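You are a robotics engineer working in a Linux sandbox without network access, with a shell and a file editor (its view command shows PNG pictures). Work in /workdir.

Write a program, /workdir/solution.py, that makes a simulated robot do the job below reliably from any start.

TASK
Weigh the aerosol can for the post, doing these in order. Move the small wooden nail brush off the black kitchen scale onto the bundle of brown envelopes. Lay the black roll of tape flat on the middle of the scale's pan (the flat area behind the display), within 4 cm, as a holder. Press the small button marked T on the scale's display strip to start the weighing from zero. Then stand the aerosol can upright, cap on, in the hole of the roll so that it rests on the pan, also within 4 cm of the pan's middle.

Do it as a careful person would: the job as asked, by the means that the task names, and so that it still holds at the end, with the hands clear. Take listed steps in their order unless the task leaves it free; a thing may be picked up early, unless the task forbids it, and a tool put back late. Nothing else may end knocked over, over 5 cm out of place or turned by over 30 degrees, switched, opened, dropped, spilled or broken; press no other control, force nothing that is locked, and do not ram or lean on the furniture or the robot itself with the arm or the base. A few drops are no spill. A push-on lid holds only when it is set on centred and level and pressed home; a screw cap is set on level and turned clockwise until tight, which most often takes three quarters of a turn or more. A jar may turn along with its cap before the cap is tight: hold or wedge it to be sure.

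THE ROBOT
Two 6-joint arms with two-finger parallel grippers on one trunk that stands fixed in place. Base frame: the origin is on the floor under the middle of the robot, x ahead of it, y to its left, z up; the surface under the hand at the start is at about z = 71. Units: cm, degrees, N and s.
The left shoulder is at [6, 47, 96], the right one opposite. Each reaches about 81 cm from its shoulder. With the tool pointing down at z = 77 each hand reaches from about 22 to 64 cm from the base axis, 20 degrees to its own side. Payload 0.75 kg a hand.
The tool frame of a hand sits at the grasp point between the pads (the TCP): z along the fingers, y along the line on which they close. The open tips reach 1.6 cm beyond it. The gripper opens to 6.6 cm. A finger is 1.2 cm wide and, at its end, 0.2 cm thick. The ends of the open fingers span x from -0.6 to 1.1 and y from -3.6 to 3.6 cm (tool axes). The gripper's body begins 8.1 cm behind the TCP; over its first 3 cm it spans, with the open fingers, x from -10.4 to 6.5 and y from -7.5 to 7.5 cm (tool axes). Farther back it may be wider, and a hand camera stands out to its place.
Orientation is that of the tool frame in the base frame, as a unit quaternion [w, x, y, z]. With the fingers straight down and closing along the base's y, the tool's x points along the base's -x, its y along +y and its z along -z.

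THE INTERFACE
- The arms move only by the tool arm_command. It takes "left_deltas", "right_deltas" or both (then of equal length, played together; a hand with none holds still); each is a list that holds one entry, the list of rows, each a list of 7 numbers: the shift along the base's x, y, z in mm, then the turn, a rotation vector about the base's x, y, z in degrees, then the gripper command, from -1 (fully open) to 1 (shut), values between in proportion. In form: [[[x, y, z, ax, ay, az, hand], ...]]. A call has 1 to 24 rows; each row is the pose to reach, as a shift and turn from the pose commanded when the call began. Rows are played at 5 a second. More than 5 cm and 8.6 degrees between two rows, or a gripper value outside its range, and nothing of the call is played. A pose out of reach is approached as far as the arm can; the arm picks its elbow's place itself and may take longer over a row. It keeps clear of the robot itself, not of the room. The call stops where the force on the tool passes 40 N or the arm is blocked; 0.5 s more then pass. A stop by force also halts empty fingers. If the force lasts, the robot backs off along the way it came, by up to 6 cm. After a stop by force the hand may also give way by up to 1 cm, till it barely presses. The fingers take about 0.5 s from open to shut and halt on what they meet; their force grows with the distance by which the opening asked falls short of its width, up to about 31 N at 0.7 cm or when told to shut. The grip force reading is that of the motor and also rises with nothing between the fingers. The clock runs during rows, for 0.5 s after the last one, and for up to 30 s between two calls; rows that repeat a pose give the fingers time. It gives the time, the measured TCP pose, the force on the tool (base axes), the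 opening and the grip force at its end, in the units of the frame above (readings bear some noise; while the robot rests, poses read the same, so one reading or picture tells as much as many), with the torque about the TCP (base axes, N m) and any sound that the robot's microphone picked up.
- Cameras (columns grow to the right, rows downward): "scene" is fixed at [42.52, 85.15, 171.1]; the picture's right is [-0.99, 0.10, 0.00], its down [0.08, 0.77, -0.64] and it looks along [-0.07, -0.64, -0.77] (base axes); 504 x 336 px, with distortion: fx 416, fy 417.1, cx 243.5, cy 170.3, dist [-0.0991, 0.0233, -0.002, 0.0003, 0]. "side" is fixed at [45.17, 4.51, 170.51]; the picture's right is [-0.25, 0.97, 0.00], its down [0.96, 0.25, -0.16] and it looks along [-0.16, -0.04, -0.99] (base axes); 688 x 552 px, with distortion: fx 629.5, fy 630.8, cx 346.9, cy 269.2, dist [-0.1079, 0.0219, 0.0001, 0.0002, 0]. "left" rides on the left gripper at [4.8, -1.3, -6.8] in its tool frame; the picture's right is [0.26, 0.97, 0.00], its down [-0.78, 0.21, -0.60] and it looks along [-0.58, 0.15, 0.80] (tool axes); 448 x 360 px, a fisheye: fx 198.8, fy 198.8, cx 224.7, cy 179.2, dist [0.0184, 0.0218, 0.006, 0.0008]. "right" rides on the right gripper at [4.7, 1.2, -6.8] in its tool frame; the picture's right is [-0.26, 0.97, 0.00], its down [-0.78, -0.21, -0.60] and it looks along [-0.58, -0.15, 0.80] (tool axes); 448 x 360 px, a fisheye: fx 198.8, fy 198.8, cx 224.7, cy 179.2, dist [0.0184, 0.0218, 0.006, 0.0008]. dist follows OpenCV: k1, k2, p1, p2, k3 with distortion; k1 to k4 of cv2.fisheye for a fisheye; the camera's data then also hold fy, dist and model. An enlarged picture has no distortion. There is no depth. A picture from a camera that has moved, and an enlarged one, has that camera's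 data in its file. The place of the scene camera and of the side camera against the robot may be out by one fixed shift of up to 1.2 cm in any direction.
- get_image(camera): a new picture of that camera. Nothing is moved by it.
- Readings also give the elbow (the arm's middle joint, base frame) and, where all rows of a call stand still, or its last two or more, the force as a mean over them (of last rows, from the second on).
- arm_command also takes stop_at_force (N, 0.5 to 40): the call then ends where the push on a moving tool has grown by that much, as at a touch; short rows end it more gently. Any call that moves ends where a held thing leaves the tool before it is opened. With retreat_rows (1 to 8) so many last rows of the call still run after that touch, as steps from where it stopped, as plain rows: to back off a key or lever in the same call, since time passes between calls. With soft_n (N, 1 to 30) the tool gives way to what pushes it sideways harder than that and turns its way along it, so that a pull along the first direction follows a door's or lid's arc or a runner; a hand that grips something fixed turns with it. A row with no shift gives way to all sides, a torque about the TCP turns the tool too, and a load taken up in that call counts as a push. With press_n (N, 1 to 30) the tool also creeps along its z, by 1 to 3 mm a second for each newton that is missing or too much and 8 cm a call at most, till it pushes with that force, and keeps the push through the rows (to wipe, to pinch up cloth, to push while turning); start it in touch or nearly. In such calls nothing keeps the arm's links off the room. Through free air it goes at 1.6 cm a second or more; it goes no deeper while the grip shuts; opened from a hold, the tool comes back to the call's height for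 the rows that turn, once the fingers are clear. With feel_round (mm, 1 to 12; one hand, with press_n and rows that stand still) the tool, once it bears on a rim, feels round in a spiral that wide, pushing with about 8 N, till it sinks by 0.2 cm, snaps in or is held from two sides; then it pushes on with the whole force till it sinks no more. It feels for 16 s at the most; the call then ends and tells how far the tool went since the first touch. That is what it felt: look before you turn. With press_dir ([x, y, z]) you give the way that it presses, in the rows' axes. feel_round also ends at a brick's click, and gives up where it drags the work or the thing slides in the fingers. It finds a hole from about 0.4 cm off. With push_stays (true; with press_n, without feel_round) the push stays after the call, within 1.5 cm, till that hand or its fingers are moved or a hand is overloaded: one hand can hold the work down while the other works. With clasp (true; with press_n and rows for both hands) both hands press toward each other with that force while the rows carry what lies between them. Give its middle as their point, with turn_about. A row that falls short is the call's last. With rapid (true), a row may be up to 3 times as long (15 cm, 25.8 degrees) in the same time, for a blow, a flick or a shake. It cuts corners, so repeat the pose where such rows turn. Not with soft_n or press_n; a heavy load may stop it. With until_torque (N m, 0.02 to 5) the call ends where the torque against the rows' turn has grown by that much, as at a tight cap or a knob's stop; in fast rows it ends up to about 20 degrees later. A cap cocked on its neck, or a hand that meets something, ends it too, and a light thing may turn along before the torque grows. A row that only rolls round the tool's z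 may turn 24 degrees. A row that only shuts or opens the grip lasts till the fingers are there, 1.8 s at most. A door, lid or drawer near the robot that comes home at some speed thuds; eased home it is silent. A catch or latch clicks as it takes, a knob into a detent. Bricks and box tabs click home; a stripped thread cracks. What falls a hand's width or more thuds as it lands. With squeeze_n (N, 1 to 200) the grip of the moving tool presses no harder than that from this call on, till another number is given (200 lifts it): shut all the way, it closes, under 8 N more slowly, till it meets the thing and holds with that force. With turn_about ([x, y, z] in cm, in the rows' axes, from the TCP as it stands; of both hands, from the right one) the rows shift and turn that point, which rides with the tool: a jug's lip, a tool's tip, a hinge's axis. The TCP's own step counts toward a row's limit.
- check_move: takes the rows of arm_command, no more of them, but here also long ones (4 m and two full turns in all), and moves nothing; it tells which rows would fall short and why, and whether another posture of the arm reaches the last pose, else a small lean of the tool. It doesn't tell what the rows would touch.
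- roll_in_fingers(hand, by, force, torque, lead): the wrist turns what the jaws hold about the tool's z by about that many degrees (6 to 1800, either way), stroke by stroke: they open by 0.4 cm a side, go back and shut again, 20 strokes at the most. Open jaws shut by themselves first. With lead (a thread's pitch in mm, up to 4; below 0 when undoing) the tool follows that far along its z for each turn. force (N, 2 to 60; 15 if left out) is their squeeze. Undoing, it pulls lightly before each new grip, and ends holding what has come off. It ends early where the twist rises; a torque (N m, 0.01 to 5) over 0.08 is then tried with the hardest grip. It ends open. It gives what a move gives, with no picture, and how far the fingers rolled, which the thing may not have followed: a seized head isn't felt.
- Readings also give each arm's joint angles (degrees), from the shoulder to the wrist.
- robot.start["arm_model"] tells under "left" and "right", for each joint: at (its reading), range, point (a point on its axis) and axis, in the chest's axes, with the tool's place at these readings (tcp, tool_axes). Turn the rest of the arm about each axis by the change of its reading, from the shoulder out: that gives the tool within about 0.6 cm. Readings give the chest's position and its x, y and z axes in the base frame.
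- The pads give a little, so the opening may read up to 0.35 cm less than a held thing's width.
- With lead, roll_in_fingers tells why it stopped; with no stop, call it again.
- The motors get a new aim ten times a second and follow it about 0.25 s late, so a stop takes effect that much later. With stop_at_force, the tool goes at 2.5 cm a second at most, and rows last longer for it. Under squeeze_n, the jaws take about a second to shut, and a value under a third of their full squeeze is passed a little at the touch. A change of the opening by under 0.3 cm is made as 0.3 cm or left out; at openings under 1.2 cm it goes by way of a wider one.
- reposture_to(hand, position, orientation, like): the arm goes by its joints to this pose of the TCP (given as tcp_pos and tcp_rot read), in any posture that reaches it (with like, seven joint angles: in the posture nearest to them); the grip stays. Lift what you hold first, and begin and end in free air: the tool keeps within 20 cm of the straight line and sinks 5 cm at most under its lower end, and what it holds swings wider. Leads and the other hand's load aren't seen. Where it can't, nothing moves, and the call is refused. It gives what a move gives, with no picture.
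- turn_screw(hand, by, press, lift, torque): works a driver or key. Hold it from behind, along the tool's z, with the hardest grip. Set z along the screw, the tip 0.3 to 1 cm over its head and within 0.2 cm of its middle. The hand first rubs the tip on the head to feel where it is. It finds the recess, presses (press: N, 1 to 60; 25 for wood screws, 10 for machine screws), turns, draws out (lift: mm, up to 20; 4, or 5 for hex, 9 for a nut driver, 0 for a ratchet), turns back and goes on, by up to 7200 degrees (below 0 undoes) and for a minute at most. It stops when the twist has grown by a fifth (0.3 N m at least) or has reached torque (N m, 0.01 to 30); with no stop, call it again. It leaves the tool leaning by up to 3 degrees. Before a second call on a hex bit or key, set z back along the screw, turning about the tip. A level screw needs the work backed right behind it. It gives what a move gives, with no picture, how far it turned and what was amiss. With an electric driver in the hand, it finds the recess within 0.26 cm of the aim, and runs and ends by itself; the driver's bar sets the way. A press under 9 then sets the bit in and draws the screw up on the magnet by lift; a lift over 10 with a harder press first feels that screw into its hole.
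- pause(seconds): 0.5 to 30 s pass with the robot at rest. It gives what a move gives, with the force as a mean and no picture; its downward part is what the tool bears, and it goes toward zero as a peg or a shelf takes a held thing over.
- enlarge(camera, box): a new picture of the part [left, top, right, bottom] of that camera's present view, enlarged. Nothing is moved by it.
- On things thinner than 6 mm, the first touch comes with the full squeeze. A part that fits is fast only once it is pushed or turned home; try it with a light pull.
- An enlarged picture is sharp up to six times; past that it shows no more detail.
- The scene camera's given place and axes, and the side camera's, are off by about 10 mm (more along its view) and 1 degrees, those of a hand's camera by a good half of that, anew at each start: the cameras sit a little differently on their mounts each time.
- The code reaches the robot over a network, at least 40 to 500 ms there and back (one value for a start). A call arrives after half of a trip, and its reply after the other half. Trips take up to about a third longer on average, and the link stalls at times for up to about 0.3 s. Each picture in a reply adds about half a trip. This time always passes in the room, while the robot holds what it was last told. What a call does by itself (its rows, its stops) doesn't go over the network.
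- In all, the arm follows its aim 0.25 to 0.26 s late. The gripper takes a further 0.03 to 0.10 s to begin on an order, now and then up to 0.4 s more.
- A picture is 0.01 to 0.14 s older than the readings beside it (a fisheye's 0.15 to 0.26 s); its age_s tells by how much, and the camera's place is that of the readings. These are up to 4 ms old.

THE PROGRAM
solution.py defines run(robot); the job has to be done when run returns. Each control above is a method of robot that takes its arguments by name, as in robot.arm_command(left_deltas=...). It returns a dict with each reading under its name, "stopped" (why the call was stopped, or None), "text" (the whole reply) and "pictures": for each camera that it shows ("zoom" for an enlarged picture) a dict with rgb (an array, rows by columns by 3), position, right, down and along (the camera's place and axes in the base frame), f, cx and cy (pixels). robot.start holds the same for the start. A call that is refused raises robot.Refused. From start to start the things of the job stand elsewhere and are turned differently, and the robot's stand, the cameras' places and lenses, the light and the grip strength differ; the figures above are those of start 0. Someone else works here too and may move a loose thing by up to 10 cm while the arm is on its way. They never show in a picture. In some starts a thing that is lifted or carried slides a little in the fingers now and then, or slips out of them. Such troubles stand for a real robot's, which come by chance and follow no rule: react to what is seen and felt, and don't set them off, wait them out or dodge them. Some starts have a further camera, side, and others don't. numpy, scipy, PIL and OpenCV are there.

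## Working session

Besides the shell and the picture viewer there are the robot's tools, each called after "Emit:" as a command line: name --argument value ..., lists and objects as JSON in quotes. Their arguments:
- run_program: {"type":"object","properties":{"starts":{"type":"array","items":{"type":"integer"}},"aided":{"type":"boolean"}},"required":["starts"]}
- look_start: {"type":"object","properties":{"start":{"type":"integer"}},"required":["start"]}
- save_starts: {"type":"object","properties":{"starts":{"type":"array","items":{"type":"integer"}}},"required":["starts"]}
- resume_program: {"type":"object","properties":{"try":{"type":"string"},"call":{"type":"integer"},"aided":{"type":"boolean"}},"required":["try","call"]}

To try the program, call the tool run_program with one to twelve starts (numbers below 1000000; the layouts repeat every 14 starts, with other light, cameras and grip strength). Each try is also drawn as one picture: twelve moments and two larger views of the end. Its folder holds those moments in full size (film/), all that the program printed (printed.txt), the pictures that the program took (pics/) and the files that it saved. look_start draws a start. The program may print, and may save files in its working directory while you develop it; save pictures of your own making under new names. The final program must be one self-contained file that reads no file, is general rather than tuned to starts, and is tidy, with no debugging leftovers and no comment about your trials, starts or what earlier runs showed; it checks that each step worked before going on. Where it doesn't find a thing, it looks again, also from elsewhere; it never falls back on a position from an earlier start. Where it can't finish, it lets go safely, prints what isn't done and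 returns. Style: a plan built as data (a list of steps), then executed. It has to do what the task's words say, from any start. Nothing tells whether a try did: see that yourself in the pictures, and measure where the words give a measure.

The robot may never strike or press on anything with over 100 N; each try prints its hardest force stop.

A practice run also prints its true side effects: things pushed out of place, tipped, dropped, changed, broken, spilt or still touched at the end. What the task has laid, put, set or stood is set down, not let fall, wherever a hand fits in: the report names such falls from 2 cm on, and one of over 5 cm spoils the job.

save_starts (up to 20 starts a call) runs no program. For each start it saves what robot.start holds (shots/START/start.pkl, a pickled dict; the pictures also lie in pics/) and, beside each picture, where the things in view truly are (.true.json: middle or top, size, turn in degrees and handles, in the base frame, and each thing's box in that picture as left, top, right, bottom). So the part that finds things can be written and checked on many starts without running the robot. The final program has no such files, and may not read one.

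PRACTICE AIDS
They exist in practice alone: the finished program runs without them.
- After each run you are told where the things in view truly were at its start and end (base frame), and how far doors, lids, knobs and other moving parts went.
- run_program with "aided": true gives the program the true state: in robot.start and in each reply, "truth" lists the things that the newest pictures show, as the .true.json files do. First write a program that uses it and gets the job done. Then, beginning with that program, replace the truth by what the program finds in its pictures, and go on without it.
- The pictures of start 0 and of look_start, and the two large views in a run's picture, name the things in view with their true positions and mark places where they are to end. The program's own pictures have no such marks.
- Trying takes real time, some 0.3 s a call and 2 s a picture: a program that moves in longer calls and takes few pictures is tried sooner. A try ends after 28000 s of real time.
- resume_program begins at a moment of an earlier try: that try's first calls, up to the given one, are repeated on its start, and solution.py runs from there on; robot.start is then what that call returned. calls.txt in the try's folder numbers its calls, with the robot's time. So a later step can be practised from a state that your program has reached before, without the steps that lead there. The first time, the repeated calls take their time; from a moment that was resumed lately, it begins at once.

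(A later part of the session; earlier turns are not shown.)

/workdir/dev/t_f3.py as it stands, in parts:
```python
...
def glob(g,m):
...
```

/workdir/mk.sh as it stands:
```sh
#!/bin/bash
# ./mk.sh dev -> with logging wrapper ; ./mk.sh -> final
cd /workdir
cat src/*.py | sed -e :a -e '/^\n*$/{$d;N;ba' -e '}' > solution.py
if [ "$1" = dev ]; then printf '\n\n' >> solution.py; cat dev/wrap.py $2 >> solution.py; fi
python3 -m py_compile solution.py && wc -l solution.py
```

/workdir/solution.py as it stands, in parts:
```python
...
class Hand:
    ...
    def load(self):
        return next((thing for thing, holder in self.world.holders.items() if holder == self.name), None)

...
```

Emit:
run_program --starts '[118,119,120,121,122,123,124,125,126,127,128,129]'

```text
start 118: the program ran to its end; ended at 212 s after 131 calls; force stops 0; side effects: none; picture: runs/045_start118/film.png
truly, at the start (base frame, cm): nail brush middle [47.4, 9.7, 74.5], turned -7.0 degrees; bundle of envelopes middle [63.2, 28.8, 71.7], turned 59.0 degrees; duct tape middle [45.4, -16.5, 73.4], turned 50.0 degrees; kitchen scale pan top [48.8, 5.0, 72.8], turned -90.0 degrees; kitchen scale tare button middle [38.4, -0.5, 72.9], slid to -0.0 (shut 0.0, open 0.2); air freshener can middle [67.5, -17.7, 80.7], turned 9.0 degrees; kitchen scale middle [47.0, 5.0, 71.9], turned -90.0 degrees; lid middle [67.5, -17.7, 90.0], turned 9.0 degrees
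truly, at the end (base frame, cm): nail brush middle [63.2, 28.8, 74.1], turned -10.0 degrees; bundle of envelopes middle [63.2, 28.8, 71.7], turned 59.0 degrees; duct tape middle [48.9, 5.0, 75.2], turned -10.0 degrees; kitchen scale pan top [48.8, 5.0, 72.8], turned -90.0 degrees; kitchen scale tare button middle [38.4, -0.5, 72.9], slid to -0.0 (shut 0.0, open 0.2); air freshener can middle [49.0, 5.0, 82.5], turned 39.0 degrees; lid middle [49.0, 5.0, 91.8], turned 39.0 degrees
truly, parts that move: kitchen scale tare button slides from 0 (shut) to 2 (open) mm: -0 at the start, -0 to 1.3 on the way, -0 at the end; shoe box lid turns from 0 (shut) to 165 (open) degrees: -0 at the start, -0 to -0 on the way, -0 at the end; front short carton flap turns from 0 (shut) to 160 (open) degrees: -0 at the start, -0 to -0 on the way, -0 at the end; left long carton flap turns from 0 (shut) to 160 (open) degrees: 0 at the start, 0 to 0 on the way, 0 at the end; right long carton flap turns from 0 (shut) to 160 (open) degrees: 0 at the start, 0 to 0 on the way, 0 at the end

start 119: the program ran to its end; ended at 241 s after 157 calls; force stops 0; side effects: none; picture: runs/045_start119/film.png
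truly, at the start (base frame, cm): nail brush middle [36.1, -2.3, 74.5], turned -77.0 degrees; bundle of envelopes middle [49.7, 18.8, 71.7], turned 23.0 degrees; duct tape middle [39.6, -25.2, 73.4], turned 40.0 degrees; kitchen scale pan top [43.8, -5.0, 72.8], turned -90.0 degrees; kitchen scale tare button middle [33.4, -10.5, 72.9], slid to -0.0 (shut 0.0, open 0.2); air freshener can middle [60.7, -25.3, 80.7], turned 71.0 degrees; lid middle [60.7, -25.3, 90.0], turned 71.0 degrees; kitchen scale middle [42.0, -5.0, 71.9], turned -90.0 degrees
truly, at the end (base frame, cm): nail brush middle [49.8, 18.8, 74.1], turned -41.0 degrees; bundle of envelopes middle [49.7, 18.8, 71.7], turned 23.0 degrees; duct tape middle [43.8, -4.3, 75.2], turned 33.0 degrees; kitchen scale pan top [43.8, -4.4, 72.8], turned -91.0 degrees; kitchen scale tare button middle [33.3, -9.7, 72.9], slid to -0.0 (shut 0.0, open 0.2); air freshener can middle [43.8, -4.0, 82.5], turned 103.0 degrees
truly, parts that move: kitchen scale tare button slides from 0 (shut) to 2 (open) mm: -0 at the start, -0 to 1.6 on the way, -0 at the end; shoe box lid turns from 0 (shut) to 165 (open) degrees: -0 at the start, -0 to -0 on the way, -0 at the end; front short carton flap turns from 0 (shut) to 160 (open) degrees: -0 at the start, -0 to -0 on the way, -0 at the end; left long carton flap turns from 0 (shut) to 160 (open) degrees: 0 at the start, 0 to 0 on the way, 0 at the end; right long carton flap turns from 0 (shut) to 160 (open) degrees: 0 at the start, 0 to 0 on the way, 0 at the end
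Trouble: the right hand was stopped in row 7 (right hand): the held thing left the tool; the commanded pose is now the measured one

start 120: the program ran to its end; ended at 187 s after 135 calls; force stops 0; side effects: none; picture: runs/045_start120/film.png
truly, at the start (base frame, cm): nail brush middle [45.3, 1.2, 74.5], turned -21.0 degrees; bundle of envelopes middle [57.8, 19.1, 71.7], turned 177.0 degrees; duct tape middle [35.1, -31.2, 73.4], turned -15.0 degrees; kitchen scale pan top [43.8, 0.0, 72.8], turned -90.0 degrees; kitchen scale tare button middle [33.4, -5.5, 72.9], slid to -0.0 (shut 0.0, open 0.2); air freshener can middle [46.5, -27.5, 80.7], turned 0.0 degrees; lid middle [46.5, -27.5, 90.0], turned 0.0 degrees; kitchen scale middle [42.0, 0.0, 71.9], turned -90.0 degrees; front short carton flap middle [77.5, -27.1, 85.5], turned to -0.0 degrees (shut 0.0, open 160.0)
truly, at the end (base frame, cm): nail brush middle [58.1, 18.9, 74.1], turned -20.0 degrees; bundle of envelopes middle [57.8, 19.1, 71.7], turned 177.0 degrees; duct tape middle [43.7, 0.0, 75.2], turned -20.0 degrees; kitchen scale pan top [43.8, 0.0, 72.8], turned -90.0 degrees; kitchen scale tare button middle [33.4, -5.5, 72.9], slid to -0.0 (shut 0.0, open 0.2); air freshener can middle [43.6, 0.4, 82.5], turned 21.0 degrees
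truly, parts that move: kitchen scale tare button slides from 0 (shut) to 2 (open) mm: -0 at the start, -0 to 1.3 on the way, -0 at the end; front short carton flap turns from 0 (shut) to 160 (open) degrees: -0 at the start, -0 to -0 on the way, -0 at the end; shoe box lid turns from 0 (shut) to 165 (open) degrees: -0 at the start, -0 to -0 on the way, -0 at the end

start 121: the program ran to its end; ended at 236 s after 137 calls; force stops 0; side effects: none; picture: runs/045_start121/film.png
truly, at the start (base frame, cm): nail brush middle [49.4, 0.6, 74.5], turned 175.0 degrees; bundle of envelopes middle [41.3, 21.3, 71.7], turned -56.0 degrees; duct tape middle [32.6, -22.1, 73.4], turned -161.0 degrees; kitchen scale pan top [43.8, -5.0, 72.8], turned -90.0 degrees; kitchen scale tare button middle [33.4, -10.5, 72.9], slid to -0.0 (shut 0.0, open 0.2); air freshener can middle [47.1, -31.0, 80.7], turned 138.0 degrees; lid middle [47.1, -31.0, 90.0], turned 138.0 degrees; kitchen scale middle [42.0, -5.0, 71.9], turned -90.0 degrees
truly, at the end (base frame, cm): nail brush middle [41.2, 21.2, 74.1], turned -102.0 degrees; bundle of envelopes middle [41.3, 21.3, 71.7], turned -56.0 degrees; duct tape middle [43.8, -5.1, 75.2], turned -124.0 degrees; kitchen scale pan top [43.8, -5.0, 72.8], turned -90.0 degrees; kitchen scale tare button middle [33.4, -10.5, 72.9], slid to -0.0 (shut 0.0, open 0.2); air freshener can middle [43.9, -4.9, 82.5], turned 176.0 degrees
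truly, parts that move: kitchen scale tare button slides from 0 (shut) to 2 (open) mm: -0 at the start, -0 to 1.2 on the way, -0 at the end; shoe box lid turns from 0 (shut) to 165 (open) degrees: -0 at the start, -0 to -0 on the way, -0 at the end; front short carton flap turns from 0 (shut) to 160 (open) degrees: -0 at the start, -0 to -0 on the way, -0 at the end

start 122: the program ran to its end; ended at 190 s after 133 calls; force stops 0; side effects: none; picture: runs/045_start122/film.png
truly, at the start (base frame, cm): nail brush middle [49.1, 9.3, 74.5], turned 46.0 degrees; bundle of envelopes middle [48.0, 30.0, 71.7], turned -166.0 degrees; duct tape middle [33.7, -21.2, 73.4], turned 57.0 degrees; kitchen scale pan top [43.8, 5.0, 72.8], turned -90.0 degrees; kitchen scale tare button middle [33.4, -0.5, 72.9], slid to -0.0 (shut 0.0, open 0.2); air freshener can middle [58.2, -3.6, 80.7], turned -173.0 degrees; lid middle [58.2, -3.6, 90.0], turned -173.0 degrees; kitchen scale middle [42.0, 5.0, 71.9], turned -90.0 degrees
truly, at the end (base frame, cm): nail brush middle [48.1, 30.1, 74.1], turned 89.0 degrees; bundle of envelopes middle [48.0, 30.0, 71.7], turned -166.0 degrees; duct tape middle [43.5, 4.9, 75.2], turned -34.0 degrees; kitchen scale pan top [43.8, 5.0, 72.8], turned -90.0 degrees; kitchen scale tare button middle [33.4, -0.5, 72.9], slid to -0.0 (shut 0.0, open 0.2); air freshener can middle [43.3, 5.0, 82.5], turned -164.0 degrees; lid middle [43.3, 5.0, 91.8], turned -164.0 degrees
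truly, parts that move: kitchen scale tare button slides from 0 (shut) to 2 (open) mm: -0 at the start, -0 to 2 on the way, -0 at the end; front short carton flap turns from 0 (shut) to 160 (open) degrees: -0 at the start, -0 to -0 on the way, -0 at the end; shoe box lid turns from 0 (shut) to 165 (open) degrees: -0 at the start, -0 to -0 on the way, -0 at the end; left long carton flap turns from 0 (shut) to 160 (open) degrees: 0 at the start, 0 to 0 on the way, 0 at the end; right long carton flap turns from 0 (shut) to 160 (open) degrees: 0 at the start, 0 to 0 on the way, 0 at the end

start 123: the program ran to its end; ended at 282 s after 172 calls; force stops 0; side effects: none; picture: runs/045_start123/film.png
truly, at the start (base frame, cm): nail brush middle [46.9, 0.3, 74.5], turned 8.0 degrees; bundle of envelopes middle [48.4, 32.6, 71.7], turned -124.0 degrees; duct tape middle [40.4, -29.3, 73.4], turned -27.0 degrees; kitchen scale pan top [48.8, -5.0, 72.8], turned -90.0 degrees; kitchen scale tare button middle [38.4, -10.5, 72.9], slid to -0.0 (shut 0.0, open 0.2); air freshener can middle [55.4, -22.4, 80.7], turned -36.0 degrees; lid middle [55.4, -22.4, 90.0], turned -36.0 degrees; kitchen scale middle [47.0, -5.0, 71.9], turned -90.0 degrees
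truly, at the end (base frame, cm): nail brush middle [48.9, 32.5, 74.1], turned 99.0 degrees; bundle of envelopes middle [48.5, 32.6, 71.7], turned -124.0 degrees; duct tape middle [48.7, -5.0, 75.2], turned -67.0 degrees; kitchen scale pan top [48.8, -5.0, 72.8], turned -90.0 degrees; kitchen scale tare button middle [38.4, -10.5, 72.9], slid to -0.0 (shut 0.0, open 0.2); air freshener can middle [48.7, -4.7, 82.5], turned -15.0 degrees
truly, parts that move: kitchen scale tare button slides from 0 (shut) to 2 (open) mm: -0 at the start, -0 to 0.9 on the way, -0 at the end; left long carton flap turns from 0 (shut) to 160 (open) degrees: 0 at the start, 0 to 0 on the way, 0 at the end; front short carton flap turns from 0 (shut) to 160 (open) degrees: -0 at the start, -0 to -0 on the way, -0 at the end
Trouble: the can needs a new grip

start 124: the program ran to its end; ended at 217 s after 133 calls; force stops 0; side effects: none; picture: runs/045_start124/film.png
truly, at the start (base frame, cm): nail brush middle [36.0, 1.8, 74.5], turned 129.0 degrees; bundle of envelopes middle [46.3, 32.3, 71.7], turned 163.0 degrees; duct tape middle [31.4, -25.3, 73.4], turned -47.0 degrees; kitchen scale pan top [38.8, 5.0, 72.8], turned -90.0 degrees; kitchen scale tare button middle [28.4, -0.5, 72.9], slid to -0.0 (shut 0.0, open 0.2); air freshener can middle [58.2, -8.6, 80.7], turned -10.0 degrees; lid middle [58.2, -8.6, 90.0], turned -10.0 degrees; kitchen scale middle [37.0, 5.0, 71.9], turned -90.0 degrees; shoe box lid middle [83.6, 29.4, 83.5], turned to -0.0 degrees (shut 0.0, open 165.0); front short carton flap middle [72.5, -22.1, 85.5], turned to -0.0 degrees (shut 0.0, open 160.0); shoe box middle [83.5, 30.9, 77.4], turned -88.0 degrees
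truly, at the end (base frame, cm): nail brush middle [46.6, 32.2, 74.1], turned 173.0 degrees; bundle of envelopes middle [46.3, 32.3, 71.7], turned 163.0 degrees; duct tape middle [38.6, 5.0, 75.2], turned -107.0 degrees; kitchen scale pan top [38.8, 5.0, 72.8], turned -90.0 degrees; kitchen scale tare button middle [28.4, -0.5, 72.9], slid to -0.0 (shut 0.0, open 0.2); air freshener can middle [38.6, 5.0, 82.5], turned 11.0 degrees; lid middle [38.6, 5.0, 91.8], turned 11.0 degrees
truly, parts that move: kitchen scale tare button slides from 0 (shut) to 2 (open) mm: -0 at the start, -0 to 1.9 on the way, -0 at the end; shoe box lid turns from 0 (shut) to 165 (open) degrees: -0 at the start, -0 to -0 on the way, -0 at the end; front short carton flap turns from 0 (shut) to 160 (open) degrees: -0 at the start, -0 to -0 on the way, -0 at the end; left long carton flap turns from 0 (shut) to 160 (open) degrees: 0 at the start, 0 to 0 on the way, 0 at the end; right long carton flap turns from 0 (shut) to 160 (open) degrees: 0 at the start, 0 to 0 on the way, 0 at the end

start 125: the program ran to its end; ended at 197 s after 132 calls; force stops 0; side effects: none; picture: runs/045_start125/film.png
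truly, at the start (base frame, cm): nail brush middle [42.5, 2.6, 74.5], turned 94.0 degrees; bundle of envelopes middle [59.0, 32.4, 71.7], turned -12.0 degrees; duct tape middle [45.2, -20.4, 73.4], turned -56.0 degrees; kitchen scale pan top [48.8, 5.0, 72.8], turned -90.0 degrees; kitchen scale tare button middle [38.4, -0.5, 72.9], slid to -0.0 (shut 0.0, open 0.2); air freshener can middle [60.7, -18.3, 80.7], turned -110.0 degrees; lid middle [60.7, -18.3, 90.0], turned -110.0 degrees; kitchen scale middle [47.0, 5.0, 71.9], turned -90.0 degrees
truly, at the end (base frame, cm): nail brush middle [59.3, 32.4, 74.1], turned 150.0 degrees; bundle of envelopes middle [59.0, 32.4, 71.7], turned -12.0 degrees; duct tape middle [48.7, 4.9, 75.2], turned 47.0 degrees; kitchen scale pan top [48.8, 5.0, 72.8], turned -90.0 degrees; kitchen scale tare button middle [38.4, -0.5, 72.9], slid to -0.0 (shut 0.0, open 0.2); air freshener can middle [48.7, 5.0, 82.5], turned -82.0 degrees; lid middle [48.7, 5.0, 91.8], turned -82.0 degrees
truly, parts that move: kitchen scale tare button slides from 0 (shut) to 2 (open) mm: -0 at the start, -0 to 2 on the way, -0 at the end; shoe box lid turns from 0 (shut) to 165 (open) degrees: -0 at the start, -0 to -0 on the way, -0 at the end; left long carton flap turns from 0 (shut) to 160 (open) degrees: 0 at the start, 0 to 0 on the way, 0 at the end; right long carton flap turns from 0 (shut) to 160 (open) degrees: 0 at the start, 0 to 0 on the way, 0 at the end; front short carton flap turns from 0 (shut) to 160 (open) degrees: -0 at the start, -0 to -0 on the way, -0 at the end

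start 126: the program ran to its end; ended at 183 s after 132 calls; force stops 0; side effects: none; picture: runs/045_start126/film.png
truly, at the start (base frame, cm): nail brush middle [38.5, 4.0, 74.5], turned -89.0 degrees; bundle of envelopes middle [46.2, 25.5, 71.7], turned -135.0 degrees; duct tape middle [36.6, -27.3, 73.4], turned -4.0 degrees; kitchen scale pan top [43.8, 0.0, 72.8], turned -90.0 degrees; kitchen scale tare button middle [33.4, -5.5, 72.9], slid to -0.0 (shut 0.0, open 0.2); air freshener can middle [52.4, -18.9, 80.7], turned 127.0 degrees; lid middle [52.4, -18.9, 90.0], turned 127.0 degrees; kitchen scale middle [42.0, 0.0, 71.9], turned -90.0 degrees; front short carton flap middle [77.5, -27.1, 85.5], turned to -0.0 degrees (shut 0.0, open 160.0)
truly, at the end (base frame, cm): nail brush middle [46.5, 25.5, 74.1], turned -50.0 degrees; bundle of envelopes middle [46.2, 25.5, 71.7], turned -135.0 degrees; duct tape middle [43.6, -0.2, 75.2], turned 88.0 degrees; kitchen scale pan top [43.8, 0.0, 72.8], turned -90.0 degrees; kitchen scale tare button middle [33.4, -5.5, 72.9], slid to -0.0 (shut 0.0, open 0.2); air freshener can middle [43.4, 0.1, 82.5], turned 153.0 degrees
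truly, parts that move: kitchen scale tare button slides from 0 (shut) to 2 (open) mm: -0 at the start, -0 to 1.7 on the way, -0 at the end; front short carton flap turns from 0 (shut) to 160 (open) degrees: -0 at the start, -0 to -0 on the way, -0 at the end; shoe box lid turns from 0 (shut) to 165 (open) degrees: -0 at the start, -0 to -0 on the way, -0 at the end; left long carton flap turns from 0 (shut) to 160 (open) degrees: 0 at the start, 0 to 0 on the way, 0 at the end; right long carton flap turns from 0 (shut) to 160 (open) degrees: 0 at the start, 0 to 0 on the way, 0 at the end

start 127: the program ran to its end; ended at 195 s after 131 calls; force stops 0; side effects: none; picture: runs/045_start127/film.png
truly, at the start (base frame, cm): nail brush middle [37.7, 5.4, 74.5], turned -168.0 degrees; bundle of envelopes middle [40.1, 36.8, 71.7], turned 77.0 degrees; duct tape middle [28.4, -30.7, 73.4], turned 110.0 degrees; kitchen scale pan top [38.8, 0.0, 72.8], turned -90.0 degrees; kitchen scale tare button middle [28.4, -5.5, 72.9], slid to -0.0 (shut 0.0, open 0.2); air freshener can middle [47.1, -24.1, 80.7], turned -172.0 degrees; lid middle [47.1, -24.1, 90.0], turned -172.0 degrees; kitchen scale middle [37.0, 0.0, 71.9], turned -90.0 degrees; front short carton flap middle [72.5, -27.1, 85.5], turned to -0.0 degrees (shut 0.0, open 160.0)
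truly, at the end (base frame, cm): nail brush middle [40.1, 36.7, 74.1], turned 179.0 degrees; bundle of envelopes middle [40.2, 36.8, 71.7], turned 77.0 degrees; duct tape middle [38.6, -0.1, 75.2], turned -164.0 degrees; kitchen scale pan top [38.8, 0.0, 72.8], turned -90.0 degrees; kitchen scale tare button middle [28.4, -5.5, 72.9], slid to -0.0 (shut 0.0, open 0.2); air freshener can middle [38.7, 0.0, 82.5], turned -143.0 degrees; lid middle [38.7, 0.0, 91.8], turned -143.0 degrees
truly, parts that move: kitchen scale tare button slides from 0 (shut) to 2 (open) mm: -0 at the start, -0 to 1 on the way, -0 at the end; front short carton flap turns from 0 (shut) to 160 (open) degrees: -0 at the start, -0 to -0 on the way, -0 at the end; left long carton flap turns from 0 (shut) to 160 (open) degrees: 0 at the start, 0 to 0 on the way, 0 at the end; right long carton flap turns from 0 (shut) to 160 (open) degrees: 0 at the start, 0 to 0 on the way, 0 at the end

start 128: the program ran to its end; ended at 215 s after 130 calls; force stops 0; side effects: none; picture: runs/045_start128/film.png
truly, at the start (base frame, cm): nail brush middle [43.5, -3.1, 74.5], turned 95.0 degrees; bundle of envelopes middle [53.3, 22.5, 71.7], turned -109.0 degrees; duct tape middle [41.4, -29.4, 73.4], turned 97.0 degrees; kitchen scale pan top [48.8, 0.0, 72.8], turned -90.0 degrees; kitchen scale tare button middle [38.4, -5.5, 72.9], slid to -0.0 (shut 0.0, open 0.2); air freshener can middle [69.4, -17.2, 80.7], turned 128.0 degrees; lid middle [69.4, -17.2, 90.0], turned 128.0 degrees; kitchen scale middle [47.0, 0.0, 71.9], turned -90.0 degrees; front short carton flap middle [82.5, -27.1, 85.5], turned to -0.0 degrees (shut 0.0, open 160.0)
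truly, at the end (base frame, cm): nail brush middle [53.5, 22.5, 74.1], turned 119.0 degrees; bundle of envelopes middle [53.3, 22.5, 71.7], turned -109.0 degrees; duct tape middle [48.6, -0.1, 75.2], turned 63.0 degrees; kitchen scale pan top [48.8, 0.0, 72.8], turned -90.0 degrees; kitchen scale tare button middle [38.4, -5.5, 72.9], slid to -0.0 (shut 0.0, open 0.2); air freshener can middle [48.6, 0.1, 82.5], turned 153.0 degrees
truly, parts that move: kitchen scale tare button slides from 0 (shut) to 2 (open) mm: -0 at the start, -0 to 1.6 on the way, -0 at the end; front short carton flap turns from 0 (shut) to 160 (open) degrees: -0 at the start, -0 to -0 on the way, -0 at the end; shoe box lid turns from 0 (shut) to 165 (open) degrees: -0 at the start, -0 to -0 on the way, -0 at the end; left long carton flap turns from 0 (shut) to 160 (open) degrees: 0 at the start, 0 to 0 on the way, 0 at the end; right long carton flap turns from 0 (shut) to 160 (open) degrees: 0 at the start, 0 to 0 on the way, 0 at the end

start 129: the program ran to its end; ended at 222 s after 131 calls; force stops 0; side effects: none; picture: runs/045_start129/film.png
truly, at the start (base frame, cm): nail brush middle [47.3, 6.7, 74.5], turned 18.0 degrees; bundle of envelopes middle [60.0, 30.1, 71.7], turned 178.0 degrees; duct tape middle [39.5, -22.8, 73.4], turned 126.0 degrees; kitchen scale pan top [48.8, 5.0, 72.8], turned -90.0 degrees; kitchen scale tare button middle [38.4, -0.5, 72.9], slid to -0.0 (shut 0.0, open 0.2); air freshener can middle [62.7, -19.8, 80.7], turned -17.0 degrees; lid middle [62.7, -19.8, 90.0], turned -17.0 degrees; kitchen scale middle [47.0, 5.0, 71.9], turned -90.0 degrees
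truly, at the end (base frame, cm): nail brush middle [60.1, 30.1, 74.1], turned 10.0 degrees; bundle of envelopes middle [60.1, 30.1, 71.7], turned 178.0 degrees; duct tape middle [48.8, 4.4, 75.2], turned 37.0 degrees; kitchen scale pan top [48.8, 5.0, 72.8], turned -90.0 degrees; kitchen scale tare button middle [38.4, -0.5, 72.9], slid to -0.0 (shut 0.0, open 0.2); air freshener can middle [48.9, 4.5, 82.5], turned 14.0 degrees; lid middle [48.9, 4.5, 91.8], turned 14.0 degrees
truly, parts that move: kitchen scale tare button slides from 0 (shut) to 2 (open) mm: -0 at the start, -0 to 2 on the way, -0 at the end; shoe box lid turns from 0 (shut) to 165 (open) degrees: -0 at the start, -0 to -0 on the way, -0 at the end; front short carton flap turns from 0 (shut) to 160 (open) degrees: -0 at the start, -0 to -0 on the way, -0 at the end; left long carton flap turns from 0 (shut) to 160 (open) degrees: 0 at the start, 0 to 0 on the way, 0 at the end; right long carton flap turns from 0 (shut) to 160 (open) degrees: 0 at the start, 0 to 0 on the way, 0 at the end
```

```bash
cd /workdir; ls runs/045_start119/ runs/045_start119/pics | head -80; grep -n "" runs/045_start119/calls.txt | sed -n 60,157p | cut -c1-110
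```

```text
runs/045_start119/:
calls.txt
film
film.png
pics
printed.txt
solution.py

runs/045_start119/pics:
000_left.json
000_left.png
000_right.json
000_right.png
000_scene.json
000_scene.png
000_side.json
000_side.png
005_zoom.json
005_zoom.png
007_zoom.json
007_zoom.png
010_zoom.json
010_zoom.png
015_zoom.json
015_zoom.png
017_zoom.json
017_zoom.png
020_zoom.json
020_zoom.png
021_scene.json
021_scene.png
022_side.json
022_side.png
023_left.json
023_left.png
024_right.json
024_right.png
025_scene.json
025_scene.png
026_side.json
026_side.png
029_scene.json
029_scene.png
030_side.json
030_side.png
031_left.json
031_left.png
033_left.json
033_left.png
036_left.json
036_left.png
040_scene.json
040_scene.png
041_side.json
041_side.png
042_left.json
042_left.png
045_left.json
045_left.png
047_left.json
047_left.png
053_left.json
053_left.png
054_scene.json
054_scene.png
055_side.json
055_side.png
059_scene.json
059_scene.png
060_side.json
060_side.png
061_right.json
061_right.png
063_right.json
063_right.png
066_right.json
066_right.png
070_scene.json
070_scene.png
071_side.json
60:60 91.2 s arm_command
61:61 93.9 s pause
62:62 95.8 s arm_command
63:63 98.5 s arm_command
64:64 98.7 s get_image
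65:65 99.1 s get_image
66:66 100.0 s get_image
67:67 103.0 s arm_command
68:68 103.2 s get_image
69:69 104.1 s get_image
70:70 105.1 s get_image
71:71 105.6 s get_image
72:72 106.5 s get_image
73:73 109.7 s arm_command
74:74 109.9 s get_image
75:75 110.8 s get_image
76:76 111.8 s get_image
77:77 113.9 s arm_command
78:78 114.1 s get_image
79:79 116.6 s arm_command
80:80 116.8 s get_image
81:81 118.6 s arm_command
82:82 121.8 s arm_command
83:83 122.0 s get_image
84:84 122.8 s get_image
85:85 123.8 s get_image
86:86 127.2 s arm_command
87:87 127.4 s get_image
88:88 129.7 s arm_command
89:89 129.9 s get_image
90:90 132.3 s arm_command
91:91 135.1 s arm_command
92:92 138.0 s arm_command
93:93 138.2 s get_image
94:94 138.9 s get_image
95:95 139.8 s get_image
96:96 142.0 s arm_command
97:97 144.4 s arm_command
98:98 144.6 s get_image
99:99 145.5 s get_image
100:100 146.8 s get_image
101:101 149.3 s arm_command
102:102 149.5 s get_image
103:103 151.5 s arm_command
104:104 151.7 s get_image
105:105 154.2 s arm_command
106:106 156.9 s arm_command
107:107 158.4 s arm_command
108:108 160.7 s arm_command
109:109 160.9 s get_image
110:110 161.5 s enlarge
111:111 161.8 s get_image
112:112 162.8 s get_image
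113:113 168.2 s arm_command
114:114 171.1 s reposture_to
115:115 175.7 s arm_command
116:116 175.9 s get_image
117:117 176.9 s get_image
118:118 178.3 s get_image
119:119 181.4 s arm_command
120:120 183.3 s arm_command
121:121 183.6 s get_image
122:122 185.8 s arm_command
123:123 187.9 s arm_command
124:124 188.1 s get_image
125:125 190.2 s arm_command
126:126 190.4 s get_image
127:127 192.1 s arm_command
128:128 196.2 s arm_command
129:129 196.5 s get_image
130:130 197.6 s get_image
131:131 198.6 s get_image
132:132 203.1 s arm_command
133:133 207.1 s arm_command
134:134 207.3 s get_image
135:135 207.8 s enlarge
136:136 208.6 s enlarge
137:137 209.7 s get_image
138:138 212.3 s arm_command
139:139 212.5 s get_image
140:140 213.1 s get_image
141:141 215.8 s arm_command
142:142 216.0 s get_image
143:143 216.4 s get_image
144:144 219.1 s arm_command
145:145 219.3 s get_image
146:146 219.8 s get_image
147:147 222.7 s arm_command
148:148 224.8 s arm_command
149:149 227.9 s arm_command
150:150 228.1 s get_image
151:151 228.7 s enlarge
152:152 229.4 s enlarge
153:153 230.4 s get_image
154:154 234.9 s arm_command
155:155 239.7 s arm_command
156:156 239.9 s get_image
157:157 240.8 s get_image
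```

View /workdir/runs/045_start119/film.png

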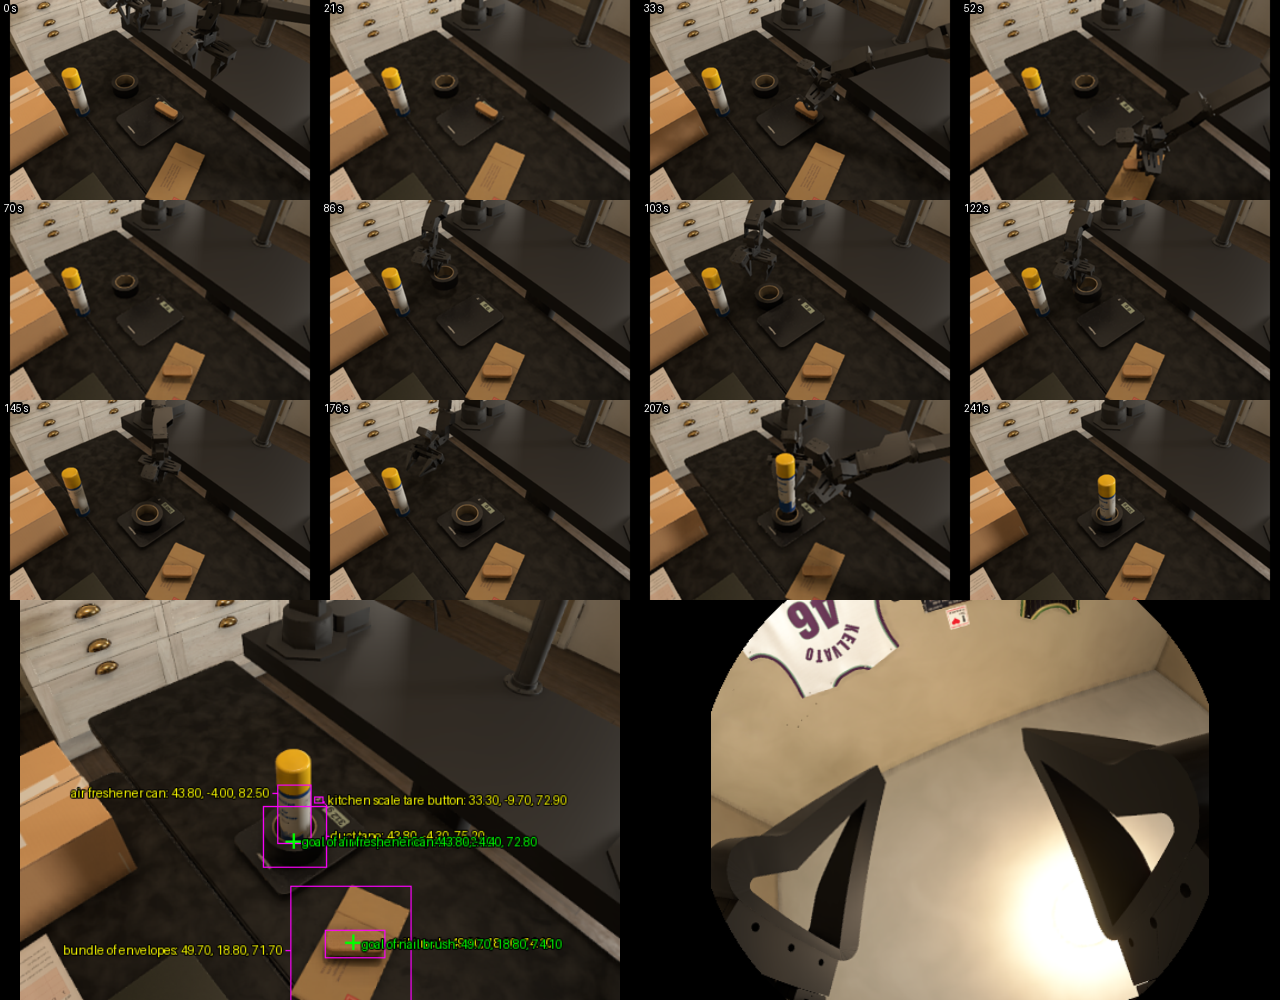

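View /workdir/runs/045_start123/film.png

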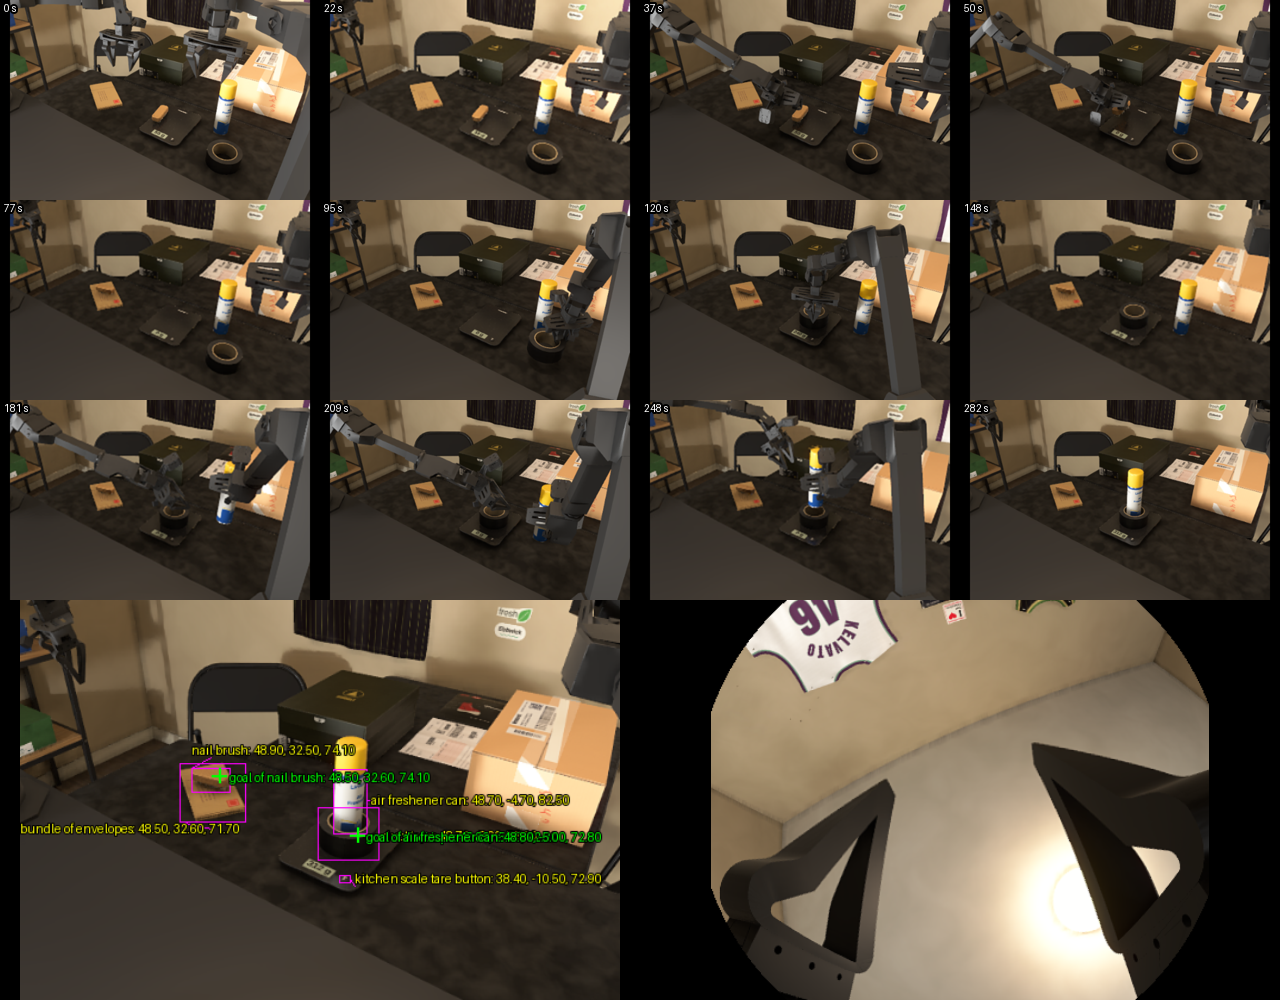

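```bash
cd /workdir && cat > /tmp/disp.py <<'EOF'
import glob,json,os,sys
import numpy as np,cv2
tiles=[]
for d in sorted(glob.glob('runs/04[45]_start*')):
    calls=[l.split() for l in open(d+'/calls.txt')]
    found=[]
    for f in sorted(glob.glob(d+'/pics/*_zoom.json')):
        j=json.load(open(f))
        n=int(os.path.basename(f)[:3])
        if n<25: continue
        pos=np.array(j.get('position') or j.get('camera',{}).get('position'))
        if pos[2]<105 and abs(pos[1])<30 and 15<pos[0]<60: found.append(f)
    print(d,[os.path.basename(f) for f in found])
    im=cv2.imread(found[-1].replace('.json','.png'))
    im=cv2.resize(im,(240,240)); cv2.putText(im,d.split('start')[1],(4,18),0,0.6,(0,255,0),2); tiles.append(im)
while len(tiles)%5: tiles.append(np.zeros_like(tiles[0]))
cv2.imwrite('view/displays.png',np.vstack([np.hstack(tiles[i:i+5]) for i in range(0,len(tiles),5)]))
EOF
python3 /tmp/disp.py; for d in runs/04[45]_start*; do cmp -s $d/solution.py solution.py && echo -n "same " ; done; echo; cat runs/04[45]_start*/printed.txt
```

```text
runs/044_start117 ['100_zoom.json']
runs/045_start118 ['103_zoom.json']
runs/045_start119 ['129_zoom.json']
runs/045_start120 ['105_zoom.json']
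runs/045_start121 ['107_zoom.json']
runs/045_start122 ['104_zoom.json']
runs/045_start123 ['102_zoom.json']
runs/045_start124 ['104_zoom.json']
runs/045_start125 ['102_zoom.json']
runs/045_start126 ['102_zoom.json']
runs/045_start127 ['101_zoom.json']
runs/045_start128 ['103_zoom.json']
runs/045_start129 ['106_zoom.json']
same same same same same same same same same same same same same 
Trouble: the right hand was stopped in row 7 (right hand): the held thing left the tool; the commanded pose is now the measured one
Trouble: the can needs a new grip
```

View /workdir/view/displays.png

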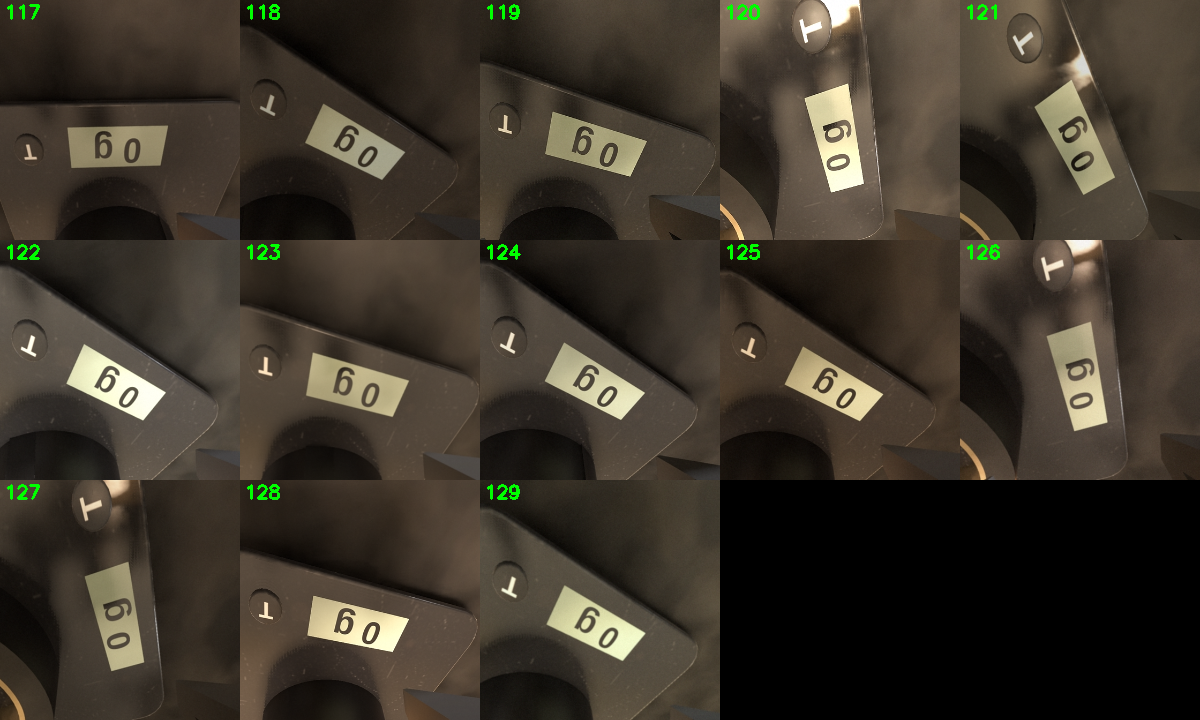

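```bash
cd /workdir && ls runs/045_start120/film && python3 - <<'EOF'
import glob,cv2,numpy as np
tiles=[]
for d in sorted(glob.glob('runs/04[45]_start*')):
    f=sorted(glob.glob(d+'/pics/*_scene.png'))[-1]
    im=cv2.resize(cv2.imread(f),(420,280),interpolation=cv2.INTER_AREA); cv2.putText(im,d.split('start')[1],(4,18),0,0.6,(0,255,0),2); tiles.append(im)
while len(tiles)%4: tiles.append(np.zeros_like(tiles[0]))
cv2.imwrite('view/ends.png',np.vstack([np.hstack(tiles[i:i+4]) for i in range(0,len(tiles),4)]))
EOF
```

```text
00_0s.png
01_17s.png
02_28s.png
03_40s.png
04_55s.png
05_71s.png
06_94s.png
07_105s.png
08_118s.png
09_140s.png
10_168s.png
11_187s.png
```

View /workdir/view/ends.png

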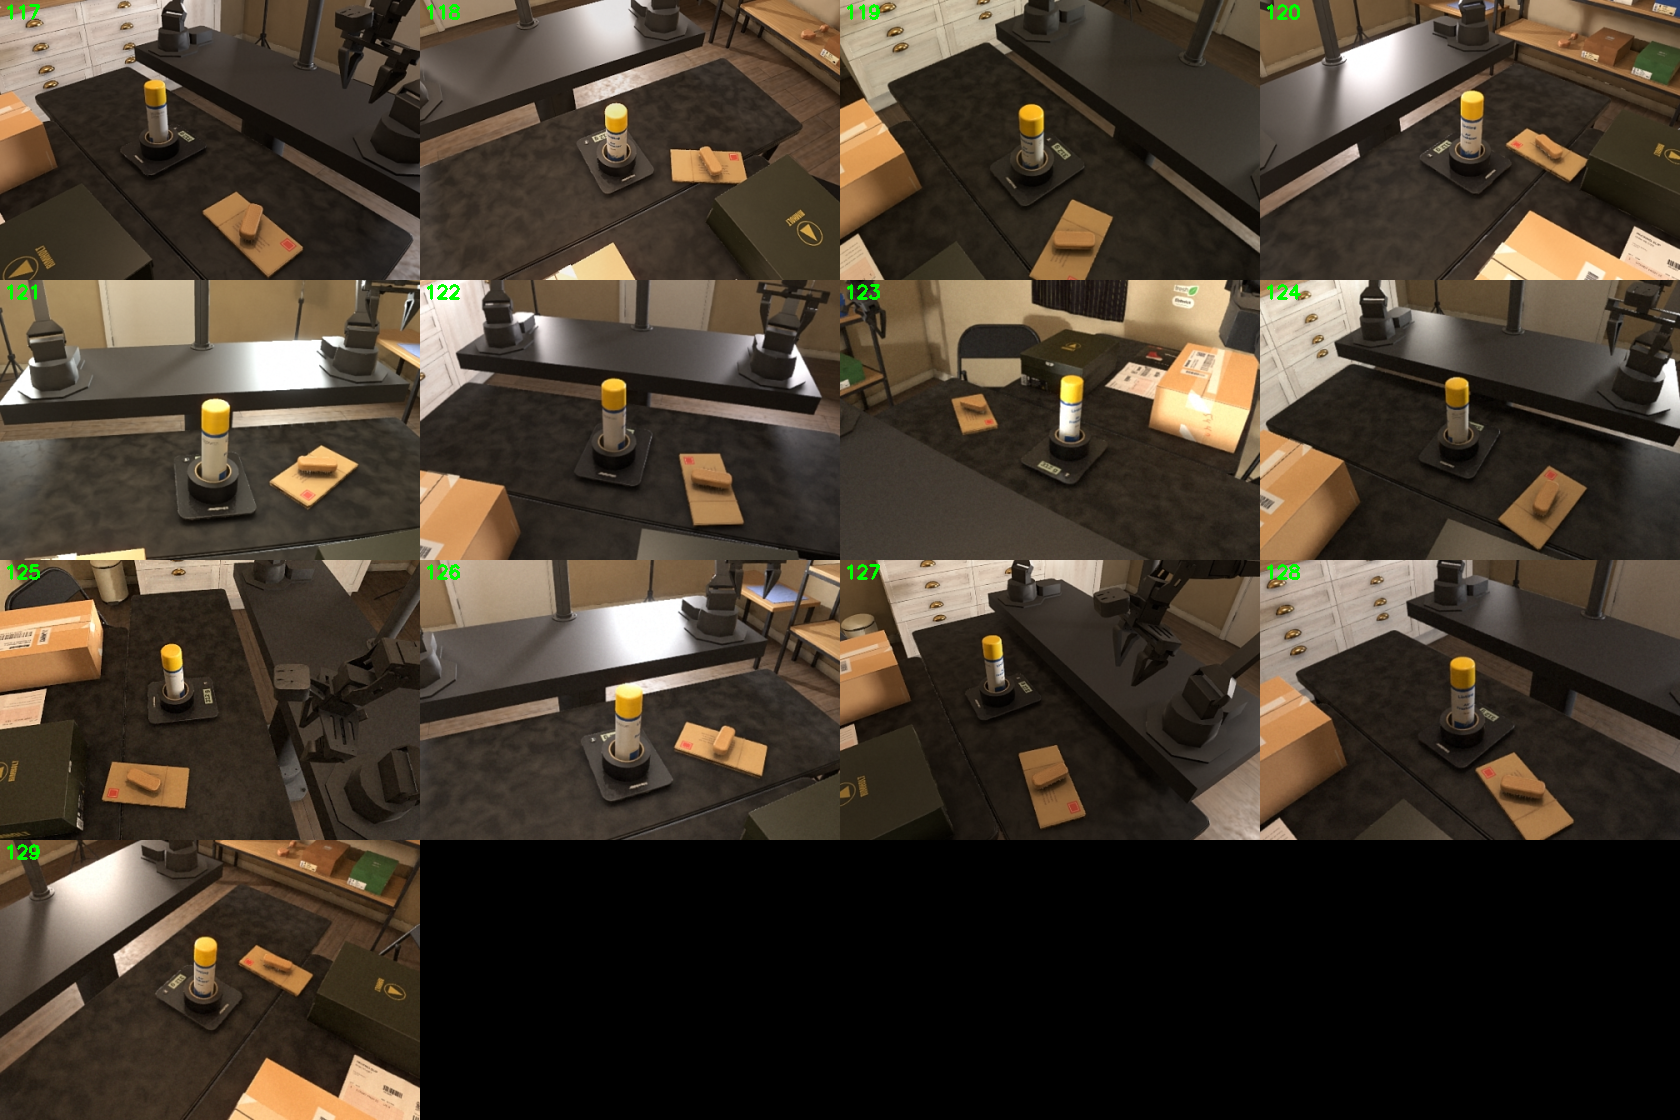

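```bash
cd /workdir && for d in runs/04[45]_start*; do echo -n "$(basename $d):$(ls $d/pics | grep -c 'side.png') "; done; echo; n=0; m=0; for d in runs/*_start*; do if [ -f $d/pics/000_scene.png ]; then n=$((n+1)); [ -f $d/pics/000_side.png ] || { m=$((m+1)); echo -n "$d "; }; fi; done; echo "total $n without side $m"; cat dev/noside.py
```

```text
044_start117:14 045_start118:14 045_start119:19 045_start120:14 045_start121:14 045_start122:14 045_start123:17 045_start124:14 045_start125:14 045_start126:14 045_start127:14 045_start128:14 045_start129:14 
total 197 without side 0
_ji0 = Job.__init__
def _ji(self, robot):
    _ji0(self, robot); self.fixed=['scene']
Job.__init__=_ji
```

```bash
cd /workdir && ./mk.sh dev dev/noside.py
```

```text
1678 solution.py
```

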